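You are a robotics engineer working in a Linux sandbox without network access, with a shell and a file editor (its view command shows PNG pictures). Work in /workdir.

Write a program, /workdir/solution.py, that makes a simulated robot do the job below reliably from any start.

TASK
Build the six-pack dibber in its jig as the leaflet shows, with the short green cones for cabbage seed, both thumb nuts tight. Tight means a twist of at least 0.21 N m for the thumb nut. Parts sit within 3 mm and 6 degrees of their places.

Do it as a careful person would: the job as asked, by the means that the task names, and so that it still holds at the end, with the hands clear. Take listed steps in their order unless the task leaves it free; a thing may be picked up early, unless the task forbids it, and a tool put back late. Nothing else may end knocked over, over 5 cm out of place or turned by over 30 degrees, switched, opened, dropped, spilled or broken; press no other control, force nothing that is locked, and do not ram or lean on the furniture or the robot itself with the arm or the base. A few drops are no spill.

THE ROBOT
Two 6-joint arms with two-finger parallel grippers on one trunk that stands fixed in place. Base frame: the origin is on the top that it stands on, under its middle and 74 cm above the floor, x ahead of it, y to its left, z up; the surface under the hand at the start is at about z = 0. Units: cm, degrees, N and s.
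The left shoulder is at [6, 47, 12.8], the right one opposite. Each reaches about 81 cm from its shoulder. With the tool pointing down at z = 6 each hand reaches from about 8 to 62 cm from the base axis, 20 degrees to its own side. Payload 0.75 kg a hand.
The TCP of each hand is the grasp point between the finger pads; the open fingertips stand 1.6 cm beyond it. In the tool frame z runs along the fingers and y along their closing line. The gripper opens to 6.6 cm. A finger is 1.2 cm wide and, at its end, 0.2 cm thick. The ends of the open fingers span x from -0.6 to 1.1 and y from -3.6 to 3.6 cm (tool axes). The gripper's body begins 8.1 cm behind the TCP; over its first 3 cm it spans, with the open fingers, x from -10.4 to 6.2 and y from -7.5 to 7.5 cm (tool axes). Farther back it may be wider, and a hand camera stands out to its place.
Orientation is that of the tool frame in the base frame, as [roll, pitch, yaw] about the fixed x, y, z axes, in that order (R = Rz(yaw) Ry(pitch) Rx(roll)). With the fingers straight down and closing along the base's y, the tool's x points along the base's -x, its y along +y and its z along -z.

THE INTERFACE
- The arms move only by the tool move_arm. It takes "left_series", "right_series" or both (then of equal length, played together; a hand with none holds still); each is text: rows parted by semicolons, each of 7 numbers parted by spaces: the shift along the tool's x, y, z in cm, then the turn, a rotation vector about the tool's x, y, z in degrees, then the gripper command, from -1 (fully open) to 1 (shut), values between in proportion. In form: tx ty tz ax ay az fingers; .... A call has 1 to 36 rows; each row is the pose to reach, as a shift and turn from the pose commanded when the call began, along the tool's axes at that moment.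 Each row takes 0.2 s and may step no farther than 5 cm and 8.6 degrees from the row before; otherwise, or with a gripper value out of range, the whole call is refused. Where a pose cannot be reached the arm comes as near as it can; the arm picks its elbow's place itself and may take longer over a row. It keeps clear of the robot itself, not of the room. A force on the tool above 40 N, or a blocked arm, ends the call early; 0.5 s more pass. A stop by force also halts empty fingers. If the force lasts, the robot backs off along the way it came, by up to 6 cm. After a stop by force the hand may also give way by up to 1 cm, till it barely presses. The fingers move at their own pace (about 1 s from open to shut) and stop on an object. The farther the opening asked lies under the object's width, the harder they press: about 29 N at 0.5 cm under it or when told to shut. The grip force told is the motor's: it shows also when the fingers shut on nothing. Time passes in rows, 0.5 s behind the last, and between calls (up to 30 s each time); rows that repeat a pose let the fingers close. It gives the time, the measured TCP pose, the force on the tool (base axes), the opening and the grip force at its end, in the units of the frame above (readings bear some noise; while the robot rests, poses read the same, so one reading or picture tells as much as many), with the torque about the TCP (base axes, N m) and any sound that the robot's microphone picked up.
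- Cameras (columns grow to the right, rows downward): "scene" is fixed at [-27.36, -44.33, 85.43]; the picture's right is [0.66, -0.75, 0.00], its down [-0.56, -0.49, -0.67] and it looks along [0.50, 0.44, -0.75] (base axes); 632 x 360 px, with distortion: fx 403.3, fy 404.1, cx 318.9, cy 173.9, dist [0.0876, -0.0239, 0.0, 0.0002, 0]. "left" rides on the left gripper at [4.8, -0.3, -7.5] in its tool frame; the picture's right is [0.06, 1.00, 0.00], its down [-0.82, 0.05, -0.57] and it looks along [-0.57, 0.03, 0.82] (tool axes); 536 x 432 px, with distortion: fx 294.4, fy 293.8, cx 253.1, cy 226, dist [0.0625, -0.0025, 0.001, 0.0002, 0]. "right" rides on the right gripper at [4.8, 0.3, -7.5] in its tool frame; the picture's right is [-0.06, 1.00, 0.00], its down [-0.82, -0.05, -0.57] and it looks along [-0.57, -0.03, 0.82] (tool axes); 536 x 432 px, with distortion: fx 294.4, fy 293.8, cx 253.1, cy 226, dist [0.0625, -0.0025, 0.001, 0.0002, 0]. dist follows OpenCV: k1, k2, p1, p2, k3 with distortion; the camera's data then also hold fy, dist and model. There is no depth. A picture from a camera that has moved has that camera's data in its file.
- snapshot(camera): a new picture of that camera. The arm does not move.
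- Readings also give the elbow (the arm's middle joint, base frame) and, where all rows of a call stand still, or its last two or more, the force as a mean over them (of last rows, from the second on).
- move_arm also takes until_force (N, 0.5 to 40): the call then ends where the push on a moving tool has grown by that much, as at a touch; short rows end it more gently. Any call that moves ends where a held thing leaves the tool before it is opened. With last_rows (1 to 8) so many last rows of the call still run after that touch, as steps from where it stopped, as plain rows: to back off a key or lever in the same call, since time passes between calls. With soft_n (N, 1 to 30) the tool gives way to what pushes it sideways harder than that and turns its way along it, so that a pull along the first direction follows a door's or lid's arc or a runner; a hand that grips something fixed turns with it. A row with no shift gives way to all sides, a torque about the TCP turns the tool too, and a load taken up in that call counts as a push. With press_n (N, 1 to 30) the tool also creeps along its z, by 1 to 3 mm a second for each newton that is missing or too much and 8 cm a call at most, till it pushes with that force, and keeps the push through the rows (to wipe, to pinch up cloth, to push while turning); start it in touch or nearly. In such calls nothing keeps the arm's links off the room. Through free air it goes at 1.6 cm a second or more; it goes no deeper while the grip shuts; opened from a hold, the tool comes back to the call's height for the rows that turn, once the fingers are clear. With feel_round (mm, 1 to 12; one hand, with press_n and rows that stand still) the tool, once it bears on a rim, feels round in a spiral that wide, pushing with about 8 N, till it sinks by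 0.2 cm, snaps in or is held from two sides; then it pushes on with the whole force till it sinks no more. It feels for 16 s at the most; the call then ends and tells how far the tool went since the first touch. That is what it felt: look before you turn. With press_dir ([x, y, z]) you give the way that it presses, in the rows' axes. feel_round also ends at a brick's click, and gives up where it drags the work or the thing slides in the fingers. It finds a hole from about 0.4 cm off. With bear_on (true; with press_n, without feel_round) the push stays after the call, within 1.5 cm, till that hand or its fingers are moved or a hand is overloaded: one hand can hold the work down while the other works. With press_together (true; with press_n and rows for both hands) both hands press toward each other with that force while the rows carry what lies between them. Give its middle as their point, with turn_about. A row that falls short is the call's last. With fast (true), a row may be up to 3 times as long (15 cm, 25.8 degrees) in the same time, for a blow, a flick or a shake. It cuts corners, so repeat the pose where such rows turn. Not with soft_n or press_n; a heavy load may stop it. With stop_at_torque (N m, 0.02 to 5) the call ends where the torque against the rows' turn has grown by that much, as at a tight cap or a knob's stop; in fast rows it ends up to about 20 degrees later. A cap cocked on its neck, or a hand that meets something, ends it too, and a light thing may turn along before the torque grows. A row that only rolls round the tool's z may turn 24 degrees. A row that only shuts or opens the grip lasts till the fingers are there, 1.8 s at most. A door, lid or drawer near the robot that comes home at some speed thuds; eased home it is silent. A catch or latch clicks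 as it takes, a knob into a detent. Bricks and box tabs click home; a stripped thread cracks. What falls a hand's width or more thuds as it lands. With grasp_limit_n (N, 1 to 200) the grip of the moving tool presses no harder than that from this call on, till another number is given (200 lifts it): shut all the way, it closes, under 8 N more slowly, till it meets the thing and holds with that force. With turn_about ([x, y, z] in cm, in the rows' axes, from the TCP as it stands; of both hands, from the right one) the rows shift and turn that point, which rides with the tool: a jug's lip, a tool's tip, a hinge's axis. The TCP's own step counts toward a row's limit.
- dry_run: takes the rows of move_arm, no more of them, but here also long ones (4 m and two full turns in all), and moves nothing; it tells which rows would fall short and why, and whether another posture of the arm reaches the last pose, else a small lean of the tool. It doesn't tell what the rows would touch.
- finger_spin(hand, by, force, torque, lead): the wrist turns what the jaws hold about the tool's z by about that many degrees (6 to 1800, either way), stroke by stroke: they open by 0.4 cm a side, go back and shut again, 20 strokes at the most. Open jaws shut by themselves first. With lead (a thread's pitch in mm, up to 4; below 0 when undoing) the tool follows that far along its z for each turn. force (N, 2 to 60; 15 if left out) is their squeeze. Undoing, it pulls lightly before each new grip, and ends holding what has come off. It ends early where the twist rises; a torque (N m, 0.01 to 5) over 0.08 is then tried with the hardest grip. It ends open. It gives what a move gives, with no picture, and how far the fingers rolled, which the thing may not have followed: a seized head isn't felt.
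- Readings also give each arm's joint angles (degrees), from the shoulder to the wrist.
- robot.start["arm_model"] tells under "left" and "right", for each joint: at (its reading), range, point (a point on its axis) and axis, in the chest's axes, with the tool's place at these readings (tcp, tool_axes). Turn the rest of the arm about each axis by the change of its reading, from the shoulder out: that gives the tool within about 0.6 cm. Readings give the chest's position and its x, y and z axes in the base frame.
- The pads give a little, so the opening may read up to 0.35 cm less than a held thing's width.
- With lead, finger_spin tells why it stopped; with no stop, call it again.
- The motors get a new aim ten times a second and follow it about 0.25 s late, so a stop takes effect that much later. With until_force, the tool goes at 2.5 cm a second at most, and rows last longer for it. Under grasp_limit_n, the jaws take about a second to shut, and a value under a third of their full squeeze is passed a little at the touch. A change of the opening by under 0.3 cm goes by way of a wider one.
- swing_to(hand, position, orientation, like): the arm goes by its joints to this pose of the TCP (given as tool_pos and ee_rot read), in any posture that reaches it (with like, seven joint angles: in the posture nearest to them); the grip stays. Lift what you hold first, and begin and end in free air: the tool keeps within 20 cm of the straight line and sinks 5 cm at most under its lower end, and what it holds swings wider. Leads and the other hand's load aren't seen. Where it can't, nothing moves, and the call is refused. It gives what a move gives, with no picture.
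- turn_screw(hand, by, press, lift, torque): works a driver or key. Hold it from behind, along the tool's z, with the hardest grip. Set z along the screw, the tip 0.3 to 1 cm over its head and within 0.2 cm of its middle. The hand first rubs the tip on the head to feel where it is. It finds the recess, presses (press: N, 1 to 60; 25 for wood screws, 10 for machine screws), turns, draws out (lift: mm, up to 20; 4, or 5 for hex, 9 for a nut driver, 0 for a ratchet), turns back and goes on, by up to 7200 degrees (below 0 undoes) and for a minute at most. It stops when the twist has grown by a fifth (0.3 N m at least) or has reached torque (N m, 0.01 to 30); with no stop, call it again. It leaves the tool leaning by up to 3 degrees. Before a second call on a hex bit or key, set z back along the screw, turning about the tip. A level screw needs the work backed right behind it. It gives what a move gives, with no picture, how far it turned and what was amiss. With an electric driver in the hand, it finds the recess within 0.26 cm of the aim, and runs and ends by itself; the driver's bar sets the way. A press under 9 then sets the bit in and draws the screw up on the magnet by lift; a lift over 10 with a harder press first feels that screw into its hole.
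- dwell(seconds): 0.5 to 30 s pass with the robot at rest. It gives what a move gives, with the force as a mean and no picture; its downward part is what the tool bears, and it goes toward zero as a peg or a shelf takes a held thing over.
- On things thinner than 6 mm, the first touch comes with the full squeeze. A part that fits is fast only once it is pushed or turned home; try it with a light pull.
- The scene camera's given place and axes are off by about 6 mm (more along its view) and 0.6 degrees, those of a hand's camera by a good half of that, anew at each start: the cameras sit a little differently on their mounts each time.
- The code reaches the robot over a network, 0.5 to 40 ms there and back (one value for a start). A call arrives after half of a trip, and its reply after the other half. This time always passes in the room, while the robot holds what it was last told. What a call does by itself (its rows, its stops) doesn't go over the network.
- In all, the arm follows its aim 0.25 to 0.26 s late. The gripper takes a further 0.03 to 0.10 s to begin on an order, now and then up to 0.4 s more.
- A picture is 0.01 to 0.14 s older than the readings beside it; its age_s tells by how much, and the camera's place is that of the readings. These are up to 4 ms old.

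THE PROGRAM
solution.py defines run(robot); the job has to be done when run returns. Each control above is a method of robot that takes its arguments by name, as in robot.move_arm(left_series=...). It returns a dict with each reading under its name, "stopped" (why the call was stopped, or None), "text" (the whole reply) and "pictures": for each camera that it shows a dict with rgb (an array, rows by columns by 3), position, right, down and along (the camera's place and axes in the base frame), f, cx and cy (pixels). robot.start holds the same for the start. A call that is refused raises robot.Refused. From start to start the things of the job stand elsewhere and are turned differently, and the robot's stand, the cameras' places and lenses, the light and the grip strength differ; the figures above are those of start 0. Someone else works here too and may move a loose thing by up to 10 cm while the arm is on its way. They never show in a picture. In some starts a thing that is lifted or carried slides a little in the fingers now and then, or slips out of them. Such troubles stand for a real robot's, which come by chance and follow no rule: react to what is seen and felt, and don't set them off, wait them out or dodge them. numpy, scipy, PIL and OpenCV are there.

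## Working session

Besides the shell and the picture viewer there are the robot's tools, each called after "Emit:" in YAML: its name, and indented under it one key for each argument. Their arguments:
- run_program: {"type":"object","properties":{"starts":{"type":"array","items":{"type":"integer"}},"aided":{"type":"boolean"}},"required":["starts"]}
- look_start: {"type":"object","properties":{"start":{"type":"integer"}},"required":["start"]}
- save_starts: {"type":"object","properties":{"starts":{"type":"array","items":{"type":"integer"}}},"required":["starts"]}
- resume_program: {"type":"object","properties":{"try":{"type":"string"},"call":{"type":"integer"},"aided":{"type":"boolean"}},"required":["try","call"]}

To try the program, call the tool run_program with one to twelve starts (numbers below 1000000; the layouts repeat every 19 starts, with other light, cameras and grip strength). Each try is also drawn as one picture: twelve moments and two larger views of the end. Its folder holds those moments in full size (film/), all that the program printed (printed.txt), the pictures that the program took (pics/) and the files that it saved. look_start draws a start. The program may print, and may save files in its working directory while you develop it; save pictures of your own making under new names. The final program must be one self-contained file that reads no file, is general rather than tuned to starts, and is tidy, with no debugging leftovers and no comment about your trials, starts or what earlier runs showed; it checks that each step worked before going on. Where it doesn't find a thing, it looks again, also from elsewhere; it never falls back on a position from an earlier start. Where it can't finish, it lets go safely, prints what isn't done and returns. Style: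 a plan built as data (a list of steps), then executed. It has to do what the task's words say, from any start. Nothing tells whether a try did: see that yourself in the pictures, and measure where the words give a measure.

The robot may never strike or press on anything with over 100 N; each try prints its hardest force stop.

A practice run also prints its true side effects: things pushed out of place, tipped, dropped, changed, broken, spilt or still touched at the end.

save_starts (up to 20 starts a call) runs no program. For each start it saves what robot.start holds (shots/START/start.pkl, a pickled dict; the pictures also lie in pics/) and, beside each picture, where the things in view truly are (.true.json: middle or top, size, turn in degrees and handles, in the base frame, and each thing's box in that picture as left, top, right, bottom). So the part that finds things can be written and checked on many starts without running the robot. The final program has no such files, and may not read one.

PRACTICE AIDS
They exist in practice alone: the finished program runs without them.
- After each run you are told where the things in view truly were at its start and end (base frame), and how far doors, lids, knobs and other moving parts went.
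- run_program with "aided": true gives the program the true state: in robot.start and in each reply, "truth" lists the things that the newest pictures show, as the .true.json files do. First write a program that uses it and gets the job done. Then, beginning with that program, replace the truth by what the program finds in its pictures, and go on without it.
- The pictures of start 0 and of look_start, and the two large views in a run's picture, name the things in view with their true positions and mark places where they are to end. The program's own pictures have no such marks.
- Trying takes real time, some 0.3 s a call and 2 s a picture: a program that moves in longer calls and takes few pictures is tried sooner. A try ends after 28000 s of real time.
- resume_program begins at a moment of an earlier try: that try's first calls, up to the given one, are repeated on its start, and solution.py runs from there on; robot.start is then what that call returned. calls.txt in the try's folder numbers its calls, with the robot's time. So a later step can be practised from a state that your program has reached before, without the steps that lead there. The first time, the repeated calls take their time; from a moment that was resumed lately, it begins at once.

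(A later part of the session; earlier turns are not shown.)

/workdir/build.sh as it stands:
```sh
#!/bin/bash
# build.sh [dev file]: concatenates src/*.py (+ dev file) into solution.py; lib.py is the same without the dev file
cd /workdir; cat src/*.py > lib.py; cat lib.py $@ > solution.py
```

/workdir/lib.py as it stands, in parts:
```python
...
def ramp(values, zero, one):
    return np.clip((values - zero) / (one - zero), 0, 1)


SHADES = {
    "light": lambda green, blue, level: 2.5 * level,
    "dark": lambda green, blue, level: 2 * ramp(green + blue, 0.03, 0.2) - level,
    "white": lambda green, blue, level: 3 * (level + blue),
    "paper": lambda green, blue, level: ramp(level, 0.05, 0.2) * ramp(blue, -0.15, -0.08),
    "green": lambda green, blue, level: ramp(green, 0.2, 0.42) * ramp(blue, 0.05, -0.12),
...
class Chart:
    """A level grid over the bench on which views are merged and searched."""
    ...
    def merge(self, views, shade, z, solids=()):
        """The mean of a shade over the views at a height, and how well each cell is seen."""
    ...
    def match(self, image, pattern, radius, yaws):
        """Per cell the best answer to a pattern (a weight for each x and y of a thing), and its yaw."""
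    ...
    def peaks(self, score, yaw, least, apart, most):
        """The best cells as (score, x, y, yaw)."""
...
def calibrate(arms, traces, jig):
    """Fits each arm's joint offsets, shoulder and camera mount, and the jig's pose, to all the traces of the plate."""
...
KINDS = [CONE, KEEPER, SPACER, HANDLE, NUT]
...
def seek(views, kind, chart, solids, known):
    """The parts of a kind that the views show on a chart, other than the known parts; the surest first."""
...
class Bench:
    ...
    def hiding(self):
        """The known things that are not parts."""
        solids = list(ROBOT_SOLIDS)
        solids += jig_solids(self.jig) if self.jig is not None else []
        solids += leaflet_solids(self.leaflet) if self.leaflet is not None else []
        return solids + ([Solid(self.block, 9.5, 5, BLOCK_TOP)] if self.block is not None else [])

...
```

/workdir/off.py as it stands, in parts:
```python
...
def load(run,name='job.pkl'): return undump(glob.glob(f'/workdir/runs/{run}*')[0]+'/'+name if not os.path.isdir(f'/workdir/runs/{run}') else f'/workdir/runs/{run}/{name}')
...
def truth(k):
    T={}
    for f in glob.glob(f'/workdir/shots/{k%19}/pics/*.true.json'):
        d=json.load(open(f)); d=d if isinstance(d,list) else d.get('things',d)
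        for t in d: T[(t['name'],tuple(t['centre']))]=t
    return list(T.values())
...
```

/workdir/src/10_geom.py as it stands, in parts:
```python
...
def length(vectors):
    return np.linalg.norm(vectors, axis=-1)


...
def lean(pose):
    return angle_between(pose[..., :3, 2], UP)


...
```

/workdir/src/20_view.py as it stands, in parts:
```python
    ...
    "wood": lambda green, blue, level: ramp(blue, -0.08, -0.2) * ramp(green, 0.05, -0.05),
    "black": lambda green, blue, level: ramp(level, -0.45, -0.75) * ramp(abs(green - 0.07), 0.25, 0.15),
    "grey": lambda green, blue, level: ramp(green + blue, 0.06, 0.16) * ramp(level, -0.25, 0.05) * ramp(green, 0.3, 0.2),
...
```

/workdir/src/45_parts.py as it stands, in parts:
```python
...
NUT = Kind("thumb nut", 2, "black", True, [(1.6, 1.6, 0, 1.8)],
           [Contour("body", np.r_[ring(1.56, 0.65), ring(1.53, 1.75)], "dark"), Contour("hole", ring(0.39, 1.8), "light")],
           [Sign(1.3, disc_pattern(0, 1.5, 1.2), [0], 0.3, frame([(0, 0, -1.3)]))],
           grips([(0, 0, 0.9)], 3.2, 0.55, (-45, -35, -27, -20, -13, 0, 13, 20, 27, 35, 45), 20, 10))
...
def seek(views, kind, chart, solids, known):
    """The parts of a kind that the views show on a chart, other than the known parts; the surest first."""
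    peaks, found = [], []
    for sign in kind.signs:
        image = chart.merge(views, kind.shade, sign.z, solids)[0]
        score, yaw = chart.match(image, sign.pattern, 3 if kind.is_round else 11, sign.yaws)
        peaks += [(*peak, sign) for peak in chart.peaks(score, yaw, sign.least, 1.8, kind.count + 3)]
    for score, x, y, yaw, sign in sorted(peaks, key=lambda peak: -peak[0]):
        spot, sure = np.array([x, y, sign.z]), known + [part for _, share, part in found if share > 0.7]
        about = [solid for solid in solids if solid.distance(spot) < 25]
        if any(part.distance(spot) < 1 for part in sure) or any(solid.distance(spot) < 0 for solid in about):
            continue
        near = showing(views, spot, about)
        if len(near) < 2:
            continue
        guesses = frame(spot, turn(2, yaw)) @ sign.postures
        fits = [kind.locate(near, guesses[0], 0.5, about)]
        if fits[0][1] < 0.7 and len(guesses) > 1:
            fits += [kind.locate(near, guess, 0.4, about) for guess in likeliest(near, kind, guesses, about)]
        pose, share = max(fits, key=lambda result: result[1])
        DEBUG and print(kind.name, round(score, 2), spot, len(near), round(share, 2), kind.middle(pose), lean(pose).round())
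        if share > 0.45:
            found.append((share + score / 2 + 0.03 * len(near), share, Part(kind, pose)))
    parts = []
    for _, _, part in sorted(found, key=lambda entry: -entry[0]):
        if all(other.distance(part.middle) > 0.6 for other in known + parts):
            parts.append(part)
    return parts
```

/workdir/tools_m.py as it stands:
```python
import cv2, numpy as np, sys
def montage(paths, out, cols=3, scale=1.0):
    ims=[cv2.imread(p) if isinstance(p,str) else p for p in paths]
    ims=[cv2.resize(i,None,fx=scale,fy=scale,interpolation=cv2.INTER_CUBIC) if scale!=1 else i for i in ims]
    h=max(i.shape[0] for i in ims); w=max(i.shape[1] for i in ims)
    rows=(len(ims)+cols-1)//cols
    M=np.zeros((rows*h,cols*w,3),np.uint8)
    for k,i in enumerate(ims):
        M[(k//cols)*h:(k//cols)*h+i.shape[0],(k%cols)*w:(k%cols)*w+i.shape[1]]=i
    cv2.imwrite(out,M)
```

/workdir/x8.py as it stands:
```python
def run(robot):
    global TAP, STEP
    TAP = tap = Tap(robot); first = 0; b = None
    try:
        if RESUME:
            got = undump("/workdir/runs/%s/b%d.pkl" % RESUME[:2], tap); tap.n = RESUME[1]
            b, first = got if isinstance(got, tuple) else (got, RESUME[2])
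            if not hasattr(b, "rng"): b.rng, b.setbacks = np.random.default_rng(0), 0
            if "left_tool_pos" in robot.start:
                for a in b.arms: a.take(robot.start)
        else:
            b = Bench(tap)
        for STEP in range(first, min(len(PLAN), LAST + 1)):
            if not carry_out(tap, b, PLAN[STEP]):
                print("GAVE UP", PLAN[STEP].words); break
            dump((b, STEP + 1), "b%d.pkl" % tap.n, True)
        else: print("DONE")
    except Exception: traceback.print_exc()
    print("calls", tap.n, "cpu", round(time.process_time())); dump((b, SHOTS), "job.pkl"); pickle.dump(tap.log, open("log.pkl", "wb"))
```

```bash
cd /workdir; cat > t44.py <<'EOF'
from off import *
import off
r=sys.argv[1]; kind=KINDS[int(sys.argv[2])]
b,S=load(r); k=int(r.split('start')[1]); V=[s for s in S if s[0]=='review'][int(sys.argv[3]) if len(sys.argv)>3 else 0][1]
b.jig,m=calibrate(b.arms,b.plate_traces,b.jig); off.DEBUG=True
P=seek(V,kind,Chart((-15,-58),(72,58)),b.hiding(),[])
print([p.middle for p in P]); print([t['centre'] for t in truth(k) if kind.name in t['name']])
EOF
python t44.py 022_start2 2; for k in 1 2 3 4; do python t44.py 022_start4 $k | tail -8; done; python t44.py 022_start14 0; python t44.py 022_start13 0
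```

```text
spacer 0.75 [ 11.75 -21.5    4.  ] 8 0.97 [ 11.66 -21.4    1.97] 0.0
spacer 0.73 [ 28.   -28.75   4.  ] 8 1.0 [ 28.05 -28.65   1.92] 0.0
[array([ 28.05, -28.65,   1.92]), array([ 11.66, -21.4 ,   1.97])]
[[11.3, -21.3, 2.0]]
keeper plate 0.8 [ 12.75 -17.25   1.2 ] 8 0.96 [ 12.67 -17.11   0.61] 0.0
[array([ 12.67, -17.11,   0.61])]
[[12.9, -17.1, 0.6]]
spacer 0.87 [ 33.5 -23.5   4. ] 8 0.93 [ 33.49 -23.5    1.94] 0.0
spacer 0.71 [ 61.25 -29.75   4.  ] 5 0.84 [ 61.29 -29.64   1.88] 0.0
[array([ 33.49, -23.5 ,   1.94]), array([ 61.29, -29.64,   1.88])]
[[61.5, -29.9, 2.0], [33.7, -23.6, 2.0]]
handle 0.65 [ 30.25 -40.25   2.  ] 7 0.91 [ 30.23 -40.11   0.97] 0.0
handle 0.51 [45.  -9.5  2. ] 6 0.68 [44.93 -8.65  0.86] 0.0
[array([ 30.23, -40.11,   0.97]), array([44.93, -8.65,  0.86])]
[[30.3, -40.2, 1.0]]
thumb nut 0.66 [26.75 -7.    1.3 ] 8 0.81 [26.69 -6.81  0.93] 0.0
thumb nut 0.52 [ 15.   -50.75   1.3 ] 3 0.23 [ 14.92 -50.13   0.86] 0.0
thumb nut 0.49 [  0.75 -39.25   1.3 ] 2 0.16 [  1.13 -39.3    0.88] 0.0
[array([26.69, -6.81,  0.93])]
[[51.2, -1.6, 0.9], [27.0, -6.9, 0.9]]
short cone 1.0 [10.25 21.75  3.5 ] 8 0.85 [10.3  21.81  1.89] 0.0
short cone 1.0 [31.  28.5  3.5] 7 0.72 [30.88 28.6   1.91] 0.0
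short cone 1.0 [14.   14.25  3.5 ] 8 0.91 [13.89 14.29  1.93] 0.0
short cone 0.99 [16.5  5.5  3.5] 8 0.85 [16.55  5.61  1.93] 0.0
short cone 0.99 [30.  11.5  3.5] 8 0.86 [30.1  11.53  1.92] 0.0
short cone 0.99 [16.75 34.25  3.5 ] 5 0.67 [16.82 34.13  1.97] 0.0
short cone 0.93 [16.75 34.25  2.3 ] 5 0.69 [16.81 34.14  1.96] 0.0
short cone 0.75 [16.75 34.5   6.6 ] 4 0.69 [16.83 34.15  1.95] 0.0
short cone 0.7 [16.75 34.25  1.1 ] 6 0.52 [16.98 34.06  4.28] 173.0
[array([13.89, 14.29,  1.93]), array([30.1 , 11.53,  1.92]), array([10.3 , 21.81,  1.89]), array([16.55,  5.61,  1.93]), array([30.88, 28.6 ,  1.91]), array([16.82, 34.13,  1.97])]
[[30.4, 11.5, 2.0], [31.2, 28.5, 2.0], [14.2, 14.3, 2.0], [17.1, 34.1, 2.0], [16.8, 5.6, 2.0]]
short cone 1.0 [26.75 40.25  3.5 ] 5 0.97 [26.74 40.21  1.92] 0.0
short cone 1.0 [38.5 44.5  3.5] 2 0.8 [38.42 44.42  1.92] 0.0
short cone 1.0 [50.   14.75  3.5 ] 8 0.88 [49.98 14.79  1.92] 0.0
short cone 1.0 [52.25 25.75  3.5 ] 8 0.88 [52.18 25.73  1.89] 0.0
short cone 1.0 [28.25 28.    3.5 ] 8 0.95 [28.38 27.91  1.92] 0.0
short cone 0.99 [31.75  1.    3.5 ] 8 0.89 [31.84  0.88  1.9 ] 0.0
short cone 0.9 [26.  40.   6.6] 4 0.98 [26.75 40.21  1.92] 0.0
short cone 0.79 [38.5 45.   6.6] 5 1.0 [38.59 43.97  1.91] 17.0
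short cone 0.58 [28.75 27.    6.6 ] 8 0.94 [28.38 27.91  1.93] 0.0
[array([28.38, 27.91,  1.92]), array([31.84,  0.88,  1.9 ]), array([52.18, 25.73,  1.89]), array([26.74, 40.21,  1.92]), array([49.98, 14.79,  1.92]), array([38.59, 43.97,  1.91])]
[[51.9, 25.3, 2.0], [38.2, 44.0, 2.0], [49.7, 14.4, 2.0], [31.5, 0.5, 2.0], [28.1, 27.6, 2.0], [26.5, 39.8, 2.0]]
```

```bash
cd /workdir; python - <<'EOF'
def sub(f,a,b,n=1):
    s=open('src/'+f).read(); assert s.count(a)>=1,(f,a); open('src/'+f,'w').write(s.replace(a,b,n))
sub('45_parts.py','found.append((share + score / 2 + 0.03 * len(near), share','found.append((share + score / 2 + 0.03 * len(near) + 0.25 * (lean(pose) == 0), share')
EOF
cat > t45.py <<'EOF'
from off import *
import off
D=[]
for r in ['021_start0']+['022_start%d'%k for k in (1,2,3,4,13,14)]:
    b,S=load(r); k=int(r.split('start')[1]); V=[s for s in S if s[0]=='review'][0][1]; b.jig,m=calibrate(b.arms,b.plate_traces,b.jig); D.append((r,b,V,[t['centre'] for t in truth(k) if t['name']=='thumb nut']))
ch=Chart((-15,-58),(72,58)); sign=NUT.signs[0]
old=SHADES['black']
for name,f in (('old',old),('chroma',lambda g,b,l:old(g,b,l)*ramp(g+b,.03,.15)),('chroma2',lambda g,b,l:ramp(l,-.35,-.65)*ramp(g+b,.06,.18)*ramp(g,.4,.28)),('half',lambda g,b,l:ramp(l,-.35,-.65)*(.3+.7*ramp(g+b,.06,.18))*ramp(g,.4,.28))):
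    SHADES['black']=f; print(name)
    for r,b,V,T in D:
        im=ch.merge(V,'black',1.3,b.hiding())[0]; sc,yaw=ch.match(im,sign.pattern,3,[0]); P=ch.peaks(sc,yaw,.15,1.8,6)
        print('  ',r,len(T),' '.join('%.2f%s'%(p[0],'*' if any(length(np.array(p[1:3])-t[:2])<1.2 for t in T) else '') for p in P))
EOF
python t45.py
```

```text
old
   021_start0 2 0.66* 0.52 0.50* 0.49 0.42 0.40
   022_start1 2 0.71* 0.50* 0.49 0.45 0.43 0.42
   022_start2 2 0.65* 0.63* 0.48 0.46 0.39 0.38
   022_start3 2 0.64* 0.52 0.52 0.51 0.48* 0.47
   022_start4 2 0.66* 0.52 0.52 0.50 0.49 0.47
   022_start13 2 0.61* 0.51 0.47 0.44 0.44* 0.43
   022_start14 2 0.56* 0.56* 0.49 0.49 0.48 0.47
chroma
   021_start0 2 0.79* 0.69* 0.51 0.50 0.43 0.40
   022_start1 2 0.80* 0.72* 0.50 0.44 0.41 0.36
   022_start2 2 0.75* 0.74* 0.47 0.44 0.41 0.35
   022_start3 2 0.79* 0.77* 0.51 0.50 0.48 0.48
   022_start4 2 0.75* 0.72* 0.53 0.52 0.50 0.50
   022_start13 2 0.75* 0.69* 0.51 0.47 0.42 0.41
   022_start14 2 0.78* 0.66* 0.51 0.50 0.48 0.46
chroma2
   021_start0 2 0.82* 0.77* 0.51 0.49 0.43 0.41
   022_start1 2 0.85* 0.75* 0.48 0.47 0.44 0.36
   022_start2 2 0.84* 0.82* 0.47 0.45 0.42 0.41
   022_start3 2 0.83* 0.81* 0.53 0.50 0.50 0.49
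   022_start4 2 0.82* 0.79* 0.54 0.52 0.50 0.49
   022_start13 2 0.79* 0.72* 0.51 0.44 0.42 0.39
   022_start14 2 0.83* 0.74* 0.51 0.45 0.45 0.43
half
   021_start0 2 0.76* 0.69* 0.50 0.48 0.42 0.39
   022_start1 2 0.81* 0.62* 0.47 0.46 0.43 0.36
   022_start2 2 0.79* 0.76* 0.47 0.45 0.41 0.39
   022_start3 2 0.74* 0.68* 0.53 0.50 0.50 0.48
   022_start4 2 0.77* 0.67* 0.53 0.52 0.50 0.49
   022_start13 2 0.69* 0.65* 0.50 0.44 0.43 0.39
   022_start14 2 0.74* 0.70* 0.50 0.46 0.45 0.43
```

```bash
cd /workdir; python - <<'EOF'
def sub(f,a,b,n=1):
    s=open('src/'+f).read(); assert s.count(a)>=1,(f,a); open('src/'+f,'w').write(s.replace(a,b,n))
sub('20_view.py','ramp(level, -0.45, -0.75) * ramp(abs(green - 0.07), 0.25, 0.15)','ramp(level, -0.35, -0.65) * ramp(green + blue, 0.06, 0.18) * ramp(green, 0.4, 0.28)')
EOF
./build.sh dev.py r.py x8.py; python -c "import ast;ast.parse(open('solution.py').read())"
```

```text
(no output)
```

Emit:
run_program:
  starts: [20,23,32,33]
  aided: true

```text
start 20: the program ran to its end; ended at 2266 s after 1239 calls; force stops 0; side effects: none; picture: runs/023_start20/film.png
truly, at the start (base frame, cm): short cone middle [37.6, 29.4, 2.0], turned 10.0 degrees; short cone middle [42.0, 11.2, 2.0], turned 45.0 degrees; short cone middle [13.5, 12.6, 2.0], turned 81.0 degrees; short cone middle [36.4, 20.2, 1.7], turned 63.0 degrees; short cone middle [22.3, 10.7, 2.0], turned 136.0 degrees; short cone middle [33.3, -17.2, 2.0], turned 102.0 degrees; keeper plate middle [47.3, -29.6, 0.6], turned -82.0 degrees; dibber handle middle [37.4, -33.2, 1.0], turned 71.0 degrees; spacer middle [12.5, -15.2, 2.0], turned 139.0 degrees; spacer middle [17.6, -2.2, 2.0], turned 143.0 degrees; thumb nut middle [38.9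, 22.0, 0.9], turned 117.0 degrees; thumb nut middle [28.2, -43.1, 0.9], turned -137.0 degrees; dibber plate middle [30.0, -5.0, 9.7], turned -90.0 degrees; long cone middle [25.6, 24.3, 4.1], turned -90.0 degrees; cone block middle [28.0, 22.0, 3.1], turned -90.0 degrees; long cone middle [30.4, 28.9, 4.1], turned -90.0 degrees
truly, at the end (base frame, cm): short cone middle [28.0, -0.9, 4.7], turned -145.0 degrees; short cone middle [27.9, -5.0, 4.7], turned 125.0 degrees; short cone middle [28.0, -9.0, 4.7], turned -46.0 degrees; keeper plate middle [30.0, -5.0, 7.3], turned -90.0 degrees; dibber handle middle [30.0, -5.0, 12.9], turned 89.0 degrees; spacer middle [29.9, -12.3, 9.9], turned -157.0 degrees; spacer middle [30.1, 2.4, 9.9], turned 159.0 degrees; thumb nut middle [30.1, 2.4, 14.8], turned 178.0 degrees; thumb nut middle [29.9, -12.4, 14.8], turned 6.0 degrees; long cone middle [30.4, 28.9, 4.1], turned -90.0 degrees; long cone middle [25.6, 24.3, 4.1], turned -90.0 degrees; cone block middle [28.0, 22.0, 3.1], turned -90.0 degrees
29] spin 330 z 14.31 [29.61  2.74 15.99]
  [940] turn 6 0.04 w 3.00 z 14.19
  [944] turn 126 0.07 w 3.00 z 14.19
  [948] turn 246 0.09 w 3.00 z 14.19
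  [952] turn 330 0.08 w 3.00 z 14.19
  [966] turn 6 0.08 w 3.00 z 14.08
  [970] turn 126 0.07 w 3.00 z 14.08
  [974] turn 246 0.08 w 3.00 z 14.08
  [978] turn 330 0.11 w 3.00 z 14.08
  [991] turn 6 0.07 w 3.00 z 13.96
  [995] turn 126 0.07 w 3.00 z 13.96
  [999] turn 246 0.13 w 3.00 z 13.96
  [1003] turn 250 0.13 w 3.00 z 13.96
  [1007] turn 254 0.12 w 3.00 z 13.96
  [1011] turn 258 0.12 w 3.00 z 13.96
  [1015] turn 262 0.11 w 3.00 z 13.96
  [1019] turn 266 0.13 w 3.00 z 13.96
  [1023] turn 270 0.11 w 3.00 z 13.96
  [1027] turn 274 0.14 w 3.00 z 13.96
  [1031] turn 278 0.13 w 3.00 z 13.96
  [1035] turn 282 0.14 w 3.00 z 13.96
  [1039] turn 286 0.14 w 3.00 z 13.96
  [1043] turn 290 0.14 w 3.00 z 13.96
  [1047] turn 294 0.13 w 3.00 z 13.96
  [1051] turn 298 0.14 w 3.00 z 13.96
  [1063] turn 6 0.14 w 3.04 z 13.90
  [1067] turn 10 0.16 w 3.04 z 13.90
[1069] thumb nut [29.73  2.47 14.8 ] 0 left tilt 0 cost 75.0 seat 1 
   before 0.63 [-0.01  0.14 -0.    0.    0.    0.  ]
   before 0.8 [-0.    0.01 -0.    0.    0.    0.  ]
  [1086] turn 6 0.11 w 3.04 z 13.90
  [1090] turn 75 0.18 w 3.00 z 13.90
  [1102] turn 6 0.10 w 3.10 z 13.90
  [1103] move_arm: stopped in row 2 (left hand): the torque grew by the amount asked; the commanded pose is now the measured one []
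  [1119] turn 6 0.15 w 3.04 z 13.90
  [1123] turn 22 0.16 w 3.04 z 13.90
  [1127] turn 36 0.18 w 3.04 z 13.90
  [1131] turn 50 0.20 w 3.04 z 13.90
  [1135] turn 61 0.22 w 3.04 z 13.90
  [1149] turn 6 0.24 w 3.04 z 13.90
  [1153] turn 14 0.21 w 3.04 z 13.90
  [1157] turn 23 0.21 w 3.04 z 13.90
  [1161] turn 31 0.24 w 3.04 z 13.90
  [1165] turn 39 0.27 w 3.04 z 13.90
  [1169] turn 45 0.25 w 3.04 z 13.90
  [1173] turn 51 0.29 w 3.04 z 13.90
  [1177] turn 56 0.28 w 3.04 z 13.90
  [1189] turn 6 0.29 w 3.07 z 13.90
  [1193] turn 10 0.33 w 3.07 z 13.90
  [1197] turn 14 0.40 w 3.07 z 13.90
[1199] thumb nut [ 29.89 -12.38  14.8 ] 0 right tilt 0 cost 60.0 seat 0 
   before 0.68 [ 0.16 -0.01 -0.    0.    0.    0.  ]
   before 0.76 [ 0.01  0.01 -0.    0.    0.    0.  ]
  [1213] turn 6 0.14 w 3.04 z 13.90
  [1217] turn 22 0.44 w 3.07 z 13.90
[1219] thumb nut [29.82  2.58 14.8 ] 0 left tilt 0 cost 60.0 seat 1 
   before 0.71 [-0.01  0.01 -0.    0.    0.   -0.  ]
   before 0.76 [-0.06 -0.01 -0.    0.    0.   -0.  ]
  [1235] turn 6 0.35 w 3.07 z 13.90
DONE
calls 1239 cpu 216

start 23: the program ran to its end; ended at 1618 s after 981 calls; force stops 0; side effects: none; picture: runs/023_start23/film.png
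truly, at the start (base frame, cm): short cone middle [40.1, 35.9, 2.0], turned -138.0 degrees; short cone middle [35.3, 13.6, 2.0], turned 128.0 degrees; short cone middle [35.1, 37.5, 2.0], turned -147.0 degrees; short cone middle [22.7, 22.5, 2.0], turned -109.0 degrees; short cone middle [50.9, -8.9, 2.0], turned 164.0 degrees; short cone middle [50.6, 3.3, 2.0], turned -38.0 degrees; keeper plate middle [12.9, -17.1, 0.6], turned -95.0 degrees; dibber handle middle [30.3, -40.2, 1.0], turned 131.0 degrees; spacer middle [61.5, -29.9, 2.0], turned -34.0 degrees; spacer middle [33.7, -23.6, 2.0], turned 93.0 degrees; thumb nut middle [51.2, -1.6, 0.9], turned 97.0 degrees; thumb nut middle [27.0, -6.9, 0.9], turned -8.0 degrees; long cone middle [36.7, 22.6, 4.1], turned -72.0 degrees; dibber plate middle [40.0, -5.0, 9.7], turned -90.0 degrees; cone block middle [39.7, 21.2, 3.1], turned -72.0 degrees; long cone middle [39.9, 28.5, 4.1], turned -72.0 degrees
truly, at the end (base frame, cm): short cone middle [38.0, -5.0, 4.7], turned -76.0 degrees; short cone middle [37.9, -9.0, 4.7], turned -130.0 degrees; short cone middle [37.9, -0.9, 4.7], turned 7.0 degrees; keeper plate middle [40.0, -4.9, 7.3], turned 89.0 degrees; dibber handle middle [40.1, -4.9, 12.9], turned -91.0 degrees; spacer middle [40.1, 2.5, 9.9], turned 21.0 degrees; spacer middle [39.9, -12.3, 9.9], turned -178.0 degrees; thumb nut middle [40.1, 2.4, 14.8], turned 168.0 degrees; thumb nut middle [39.9, -12.4, 14.7], turned -34.0 degrees; long cone middle [39.9, 28.5, 4.1], turned -72.0 degrees; long cone middle [36.7, 22.6, 4.1], turned -72.0 degrees; cone block middle [39.7, 21.2, 3.1], turned -72.0 degrees
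ed one []
  [662] spin 23 z 14.27 [39.83  2.7  16.37]
  [673] turn 6 0.03 w 3.00 z 14.27
  [677] turn 126 0.09 w 3.00 z 14.27
  [681] turn 135 0.09 w 3.00 z 14.27
  [691] turn 6 0.11 w 3.07 z 14.22
  [695] turn 126 0.10 w 3.07 z 14.22
  [699] turn 135 0.16 w 3.07 z 14.22
  [717] turn 6 0.07 w 3.00 z 14.17
  [721] turn 126 0.09 w 3.00 z 14.17
  [725] turn 135 0.04 w 3.00 z 14.17
  [741] turn 6 0.07 w 3.07 z 14.13
  [745] turn 126 0.09 w 3.07 z 14.13
  [749] turn 135 0.12 w 3.07 z 14.13
  [760] turn 6 0.05 w 3.03 z 14.08
  [764] turn 126 0.16 w 3.03 z 14.08
  [768] turn 130 0.17 w 3.03 z 14.08
  [772] turn 134 0.13 w 3.03 z 14.08
  [776] turn 135 0.10 w 3.03 z 14.08
  [790] turn 6 0.15 w 3.03 z 14.03
  [794] turn 10 0.10 w 3.03 z 14.03
  [798] turn 14 0.15 w 3.03 z 14.03
  [802] turn 18 0.18 w 3.00 z 14.03
  [806] turn 22 0.18 w 3.00 z 14.03
  [810] turn 26 0.16 w 3.00 z 14.03
  [814] turn 30 0.19 w 3.00 z 14.03
[816] thumb nut [39.82  2.69 14.93] 0 left tilt -13 cost 90.0 seat 1 
   before 0.83 [-0.05 -0.   -0.    0.    0.    0.  ]
   before 0.82 [-0.02  0.   -0.    0.    0.    0.  ]
  [830] turn 6 0.05 w 3.07 z 14.03
  [831] move_arm: stopped in row 9 (left hand): the torque grew by the amount asked; the commanded pose is now the measured one []
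  [846] turn 6 0.13 w 3.00 z 14.02
  [850] turn 26 0.20 w 3.00 z 14.02
  [854] turn 41 0.20 w 3.00 z 14.02
  [858] turn 56 0.21 w 3.00 z 14.02
  [868] turn 6 0.14 w 3.03 z 14.00
  [872] turn 26 0.20 w 3.03 z 14.00
  [876] turn 40 0.25 w 3.03 z 14.00
  [880] turn 51 0.23 w 3.03 z 14.00
  [884] turn 62 0.23 w 3.03 z 14.00
  [894] turn 6 0.18 w 3.03 z 13.98
  [898] turn 22 0.24 w 3.03 z 13.98
  [902] turn 34 0.32 w 3.03 z 13.98
  [906] turn 39 0.32 w 3.03 z 13.98
  [910] turn 43 0.29 w 3.03 z 13.98
  [914] turn 48 0.36 w 3.03 z 13.98
  [918] turn 52 0.35 w 3.03 z 13.98
  [922] turn 56 0.39 w 3.03 z 13.98
[924] thumb nut [ 39.88 -12.2   14.8 ] 0 right tilt 0 cost 60.0 seat 0 
   before 0.7 [ 0.06  0.05 -0.    0.    0.    0.  ]
   before 0.72 [ 0.   -0.02 -0.    0.    0.    0.  ]
  [939] turn 6 0.32 w 3.07 z 13.90
  [943] turn 10 0.25 w 3.07 z 13.90
  [947] turn 14 0.15 w 3.03 z 13.90
  [951] turn 18 0.20 w 3.00 z 13.90
  [955] turn 22 0.41 w 3.00 z 13.90
[957] thumb nut [39.76  2.73 14.88] 0 left tilt -13 cost 75.0 seat 1 
   before 0.83 [ 0.06  0.06 -0.    0.    0.    0.  ]
   before 0.83 [-0.01 -0.01 -0.    0.    0.    0.  ]
  [973] turn 6 0.28 w 3.00 z 13.98
  [977] turn 14 0.38 w 3.00 z 13.98
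DONE
calls 981 cpu 51

start 32: the program ran to its end; ended at 632 s after 383 calls; force stops 0; side effects: none; picture: runs/023_start32/film.png
truly, at the start (base frame, cm): short cone middle [51.9, 25.3, 2.0], turned -175.0 degrees; short cone middle [38.2, 44.0, 2.0], turned 127.0 degrees; short cone middle [49.7, 14.4, 2.0], turned -82.0 degrees; short cone middle [31.5, 0.5, 2.0], turned 144.0 degrees; short cone middle [28.1, 27.6, 2.0], turned -155.0 degrees; short cone middle [26.5, 39.8, 2.0], turned -57.0 degrees; keeper plate middle [29.9, -25.9, 0.6], turned -85.0 degrees; dibber handle middle [55.7, -31.0, 1.0], turned -173.0 degrees; spacer middle [17.9, -23.3, 2.0], turned 74.0 degrees; spacer middle [50.1, -3.6, 2.0], turned 169.0 degrees; thumb nut middle [14.9, -1.8, 0.9], turned -125.0 degrees; thumb nut middle [50.1, 10.1, 0.9], turned -17.0 degrees; dibber plate middle [40.0, 5.0, 9.7], turned -90.0 degrees; long cone middle [35.6, 34.3, 4.1], turned -90.0 degrees; cone block middle [38.0, 32.0, 3.1], turned -90.0 degrees; long cone middle [40.4, 38.9, 4.1], turned -90.0 degrees
truly, at the end (base frame, cm): short cone middle [42.0, 0.9, 4.7], turned 73.0 degrees; short cone middle [42.1, 9.0, 4.7], turned -16.0 degrees; short cone middle [42.1, 5.0, 4.7], turned 175.0 degrees; short cone middle [38.0, 1.0, 4.7], turned -143.0 degrees; short cone middle [38.1, 5.0, 4.7], turned 126.0 degrees; short cone middle [38.1, 9.2, 4.7], turned -12.0 degrees; keeper plate middle [30.1, 7.1, 0.6], turned 93.0 degrees; dibber handle middle [55.7, -31.0, 1.0], turned -173.0 degrees; spacer middle [17.9, -23.3, 2.0], turned 74.0 degrees; spacer middle [50.1, -3.6, 2.0], turned 169.0 degrees; thumb nut middle [14.9, -1.8, 0.9], turned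 -125.0 degrees; thumb nut middle [50.1, 10.1, 0.9], turned -17.0 degrees; dibber plate middle [40.0, 5.0, 9.7], turned -90.0 degrees; long cone middle [35.6, 34.3, 4.1], turned -90.0 degrees; cone block middle [38.0, 32.0, 3.1], turned -90.0 degrees; long cone middle [40.4, 38.9, 4.1], turned -90.0 degrees
0521233626, 3.151895682102168, 0.0, 63.48462773806505, -2.3068500318512193, 136.33906476587325, 6.461693646158973]}
Setback in 'lay the keeper plate on the cones': it found no way there; nothing moved
  [376] REFUSED swing_to it found no way there; nothing moved {'hand': 'right', 'position': [33.36857784926834, -46.115115805636236, 35.93673088580549], 'orientation': [-174.9950192578407, -22.529929518302172, 174.2091504766871], 'like': [3.0136780521233626, 3.151895682102168, 0.0, 63.48462773806505, -2.3068500318512193, 136.33906476587325, 6.461693646158973]}
Setback in 'lay the keeper plate on the cones': it found no way there; nothing moved
  [376] REFUSED swing_to it found no way there; nothing moved {'hand': 'right', 'position': [33.36857784926834, -46.115115805636236, 35.93673088580549], 'orientation': [-174.9950192578407, -22.529929518302172, 174.2091504766871], 'like': [3.0136780521233626, 3.151895682102168, 0.0, 63.48462773806505, -2.3068500318512193, 136.33906476587325, 6.461693646158973]}
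Setback in 'lay the keeper plate on the cones': it found no way there; nothing moved
  [376] REFUSED swing_to it found no way there; nothing moved {'hand': 'right', 'position': [33.36857784926834, -46.115115805636236, 35.93673088580549], 'orientation': [-174.9950192578407, -22.529929518302172, 174.2091504766871], 'like': [3.0136780521233626, 3.151895682102168, 0.0, 63.48462773806505, -2.3068500318512193, 136.33906476587325, 6.461693646158973]}
Setback in 'lay the keeper plate on the cones': it found no way there; nothing moved
  [376] REFUSED swing_to it found no way there; nothing moved {'hand': 'right', 'position': [33.36857784926834, -46.115115805636236, 35.93673088580549], 'orientation': [-174.9950192578407, -22.529929518302172, 174.2091504766871], 'like': [3.0136780521233626, 3.151895682102168, 0.0, 63.48462773806505, -2.3068500318512193, 136.33906476587325, 6.461693646158973]}
Setback in 'lay the keeper plate on the cones': it found no way there; nothing moved
  [376] REFUSED swing_to it found no way there; nothing moved {'hand': 'right', 'position': [33.36857784926834, -46.115115805636236, 35.93673088580549], 'orientation': [-174.9950192578407, -22.529929518302172, 174.2091504766871], 'like': [3.0136780521233626, 3.151895682102168, 0.0, 63.48462773806505, -2.3068500318512193, 136.33906476587325, 6.461693646158973]}
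Setback in 'lay the keeper plate on the cones': it found no way there; nothing moved
GAVE UP lay the keeper plate on the cones
calls 376 cpu 48

start 33: the program ran to its end; ended at 1400 s after 805 calls; force stops 0; side effects: none; picture: runs/023_start33/film.png
truly, at the start (base frame, cm): short cone middle [10.6, 21.8, 2.0], turned 104.0 degrees; short cone middle [30.4, 11.5, 2.0], turned 103.0 degrees; short cone middle [31.2, 28.5, 2.0], turned -97.0 degrees; short cone middle [14.2, 14.3, 2.0], turned 163.0 degrees; short cone middle [17.1, 34.1, 2.0], turned 16.0 degrees; short cone middle [16.8, 5.6, 2.0], turned -59.0 degrees; keeper plate middle [12.2, -31.3, 0.6], turned 51.0 degrees; dibber handle middle [28.4, -30.9, 1.0], turned 79.0 degrees; spacer middle [34.4, -23.3, 2.0], turned -24.0 degrees; spacer middle [45.9, -28.0, 2.0], turned 172.0 degrees; thumb nut middle [5.4, -11.2, 0.9], turned -85.0 degrees; thumb nut middle [36.2, -15.8, 0.9], turned 64.0 degrees; dibber plate middle [25.0, -5.0, 9.7], turned -90.0 degrees; cone block middle [23.0, 22.0, 3.1], turned -90.0 degrees; leaflet middle [52.8, 0.8, 13.3], turned -89.0 degrees; long cone middle [20.6, 24.3, 4.1], turned -90.0 degrees
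truly, at the end (base frame, cm): short cone middle [22.9, -4.9, 4.7], turned -168.0 degrees; short cone middle [22.9, -0.8, 4.7], turned -62.0 degrees; keeper plate middle [25.0, -4.9, 7.3], turned 89.0 degrees; dibber handle middle [25.0, -4.9, 12.9], turned 90.0 degrees; spacer middle [25.0, -12.3, 9.9], turned 66.0 degrees; spacer middle [25.0, 2.5, 9.9], turned -123.0 degrees; thumb nut middle [25.0, 2.5, 14.8], turned 82.0 degrees; thumb nut middle [24.9, -12.3, 14.8], turned 169.0 degrees; long cone middle [25.4, 28.9, 4.1], turned -90.0 degrees; long cone middle [20.6, 24.3, 4.1], turned -90.0 degrees; cone block middle [23.0, 22.0, 3.1], turned -90.0 degrees
tilt 0 cost 315.0 seat 1 
   before 0.74 [-0.09 -0.05 -0.    0.    0.    0.  ]
   before 0.9 [ 0.07  0.02 -0.    0.    0.    0.  ]
  [533] spin 315 z 14.50 [24.64  2.68 16.36]
  [539] spin 315 z 14.39 [24.56  2.73 16.21]
  [547] spin 315 z 14.28 [24.56  2.68 16.19]
  [559] turn 6 0.08 w 3.08 z 14.17
  [563] turn 126 0.08 w 3.08 z 14.17
  [567] turn 246 0.07 w 3.08 z 14.17
  [571] turn 315 0.07 w 3.08 z 14.17
  [584] turn 6 0.06 w 3.03 z 14.06
  [588] turn 126 0.10 w 3.03 z 14.06
  [592] turn 246 0.11 w 3.01 z 14.06
  [596] turn 315 0.13 w 3.01 z 14.06
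  [608] turn 6 0.11 w 3.08 z 13.95
  [609] move_arm: stopped in row 14 (left hand): the torque grew by the amount asked; the commanded pose is now the measured one []
  [623] turn 6 0.10 w 3.08 z 13.92
  [624] move_arm: stopped in row 10 (left hand): the torque grew by the amount asked; the commanded pose is now the measured one []
  [636] turn 6 0.20 w 3.08 z 13.90
[638] thumb nut [24.91  2.49 14.8 ] 0 left tilt 0 cost 60.0 seat 1 
   before 0.67 [ 0.02 -0.12 -0.    0.    0.   -0.  ]
   before 0.74 [ 0.02 -0.01 -0.    0.    0.   -0.  ]
  [651] turn 6 0.19 w 3.06 z 13.90
  [655] turn 18 0.20 w 3.06 z 13.90
  [659] turn 30 0.24 w 3.06 z 13.90
  [663] turn 38 0.24 w 3.06 z 13.90
  [667] turn 47 0.24 w 3.08 z 13.90
  [671] turn 55 0.25 w 3.08 z 13.90
  [675] turn 60 0.25 w 3.08 z 13.90
  [688] turn 6 0.23 w 3.08 z 13.90
  [692] turn 15 0.27 w 3.08 z 13.90
  [696] turn 21 0.23 w 3.08 z 13.90
  [700] turn 27 0.24 w 3.08 z 13.90
  [704] turn 33 0.26 w 3.08 z 13.90
  [708] turn 39 0.27 w 3.08 z 13.90
  [712] turn 45 0.29 w 3.08 z 13.90
  [716] turn 49 0.25 w 3.08 z 13.90
  [720] turn 53 0.21 w 3.08 z 13.90
  [724] turn 57 0.20 w 3.08 z 13.90
  [735] turn 6 0.04 w 3.03 z 13.90
  [736] move_arm: stopped in row 3 (left hand): the torque grew by the amount asked; the commanded pose is now the measured one []
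  [748] turn 6 0.21 w 3.04 z 13.90
  [752] turn 16 0.27 w 2.99 z 13.90
  [756] turn 22 0.29 w 2.99 z 13.90
  [760] turn 26 0.35 w 3.01 z 13.90
[762] thumb nut [ 24.87 -12.3   14.8 ] 0 right tilt 0 cost 60.0 seat 0 
   before 0.69 [ 0.01  0.11 -0.    0.    0.    0.  ]
   before 0.74 [-0.04  0.   -0.    0.    0.    0.  ]
  [777] turn 6 0.57 w 3.04 z 13.90
[779] thumb nut [24.82  2.4  14.8 ] 0 right tilt 0 cost 75.0 seat 1 
   before 0.75 [-0.07  0.01 -0.    0.    0.    0.  ]
   before 0.9 [ 0.02 -0.08 -0.    0.    0.    0.  ]
  [797] turn 6 0.17 w 3.03 z 13.90
  [801] turn 19 0.62 w 3.04 z 13.90
DONE
calls 805 cpu 65
```

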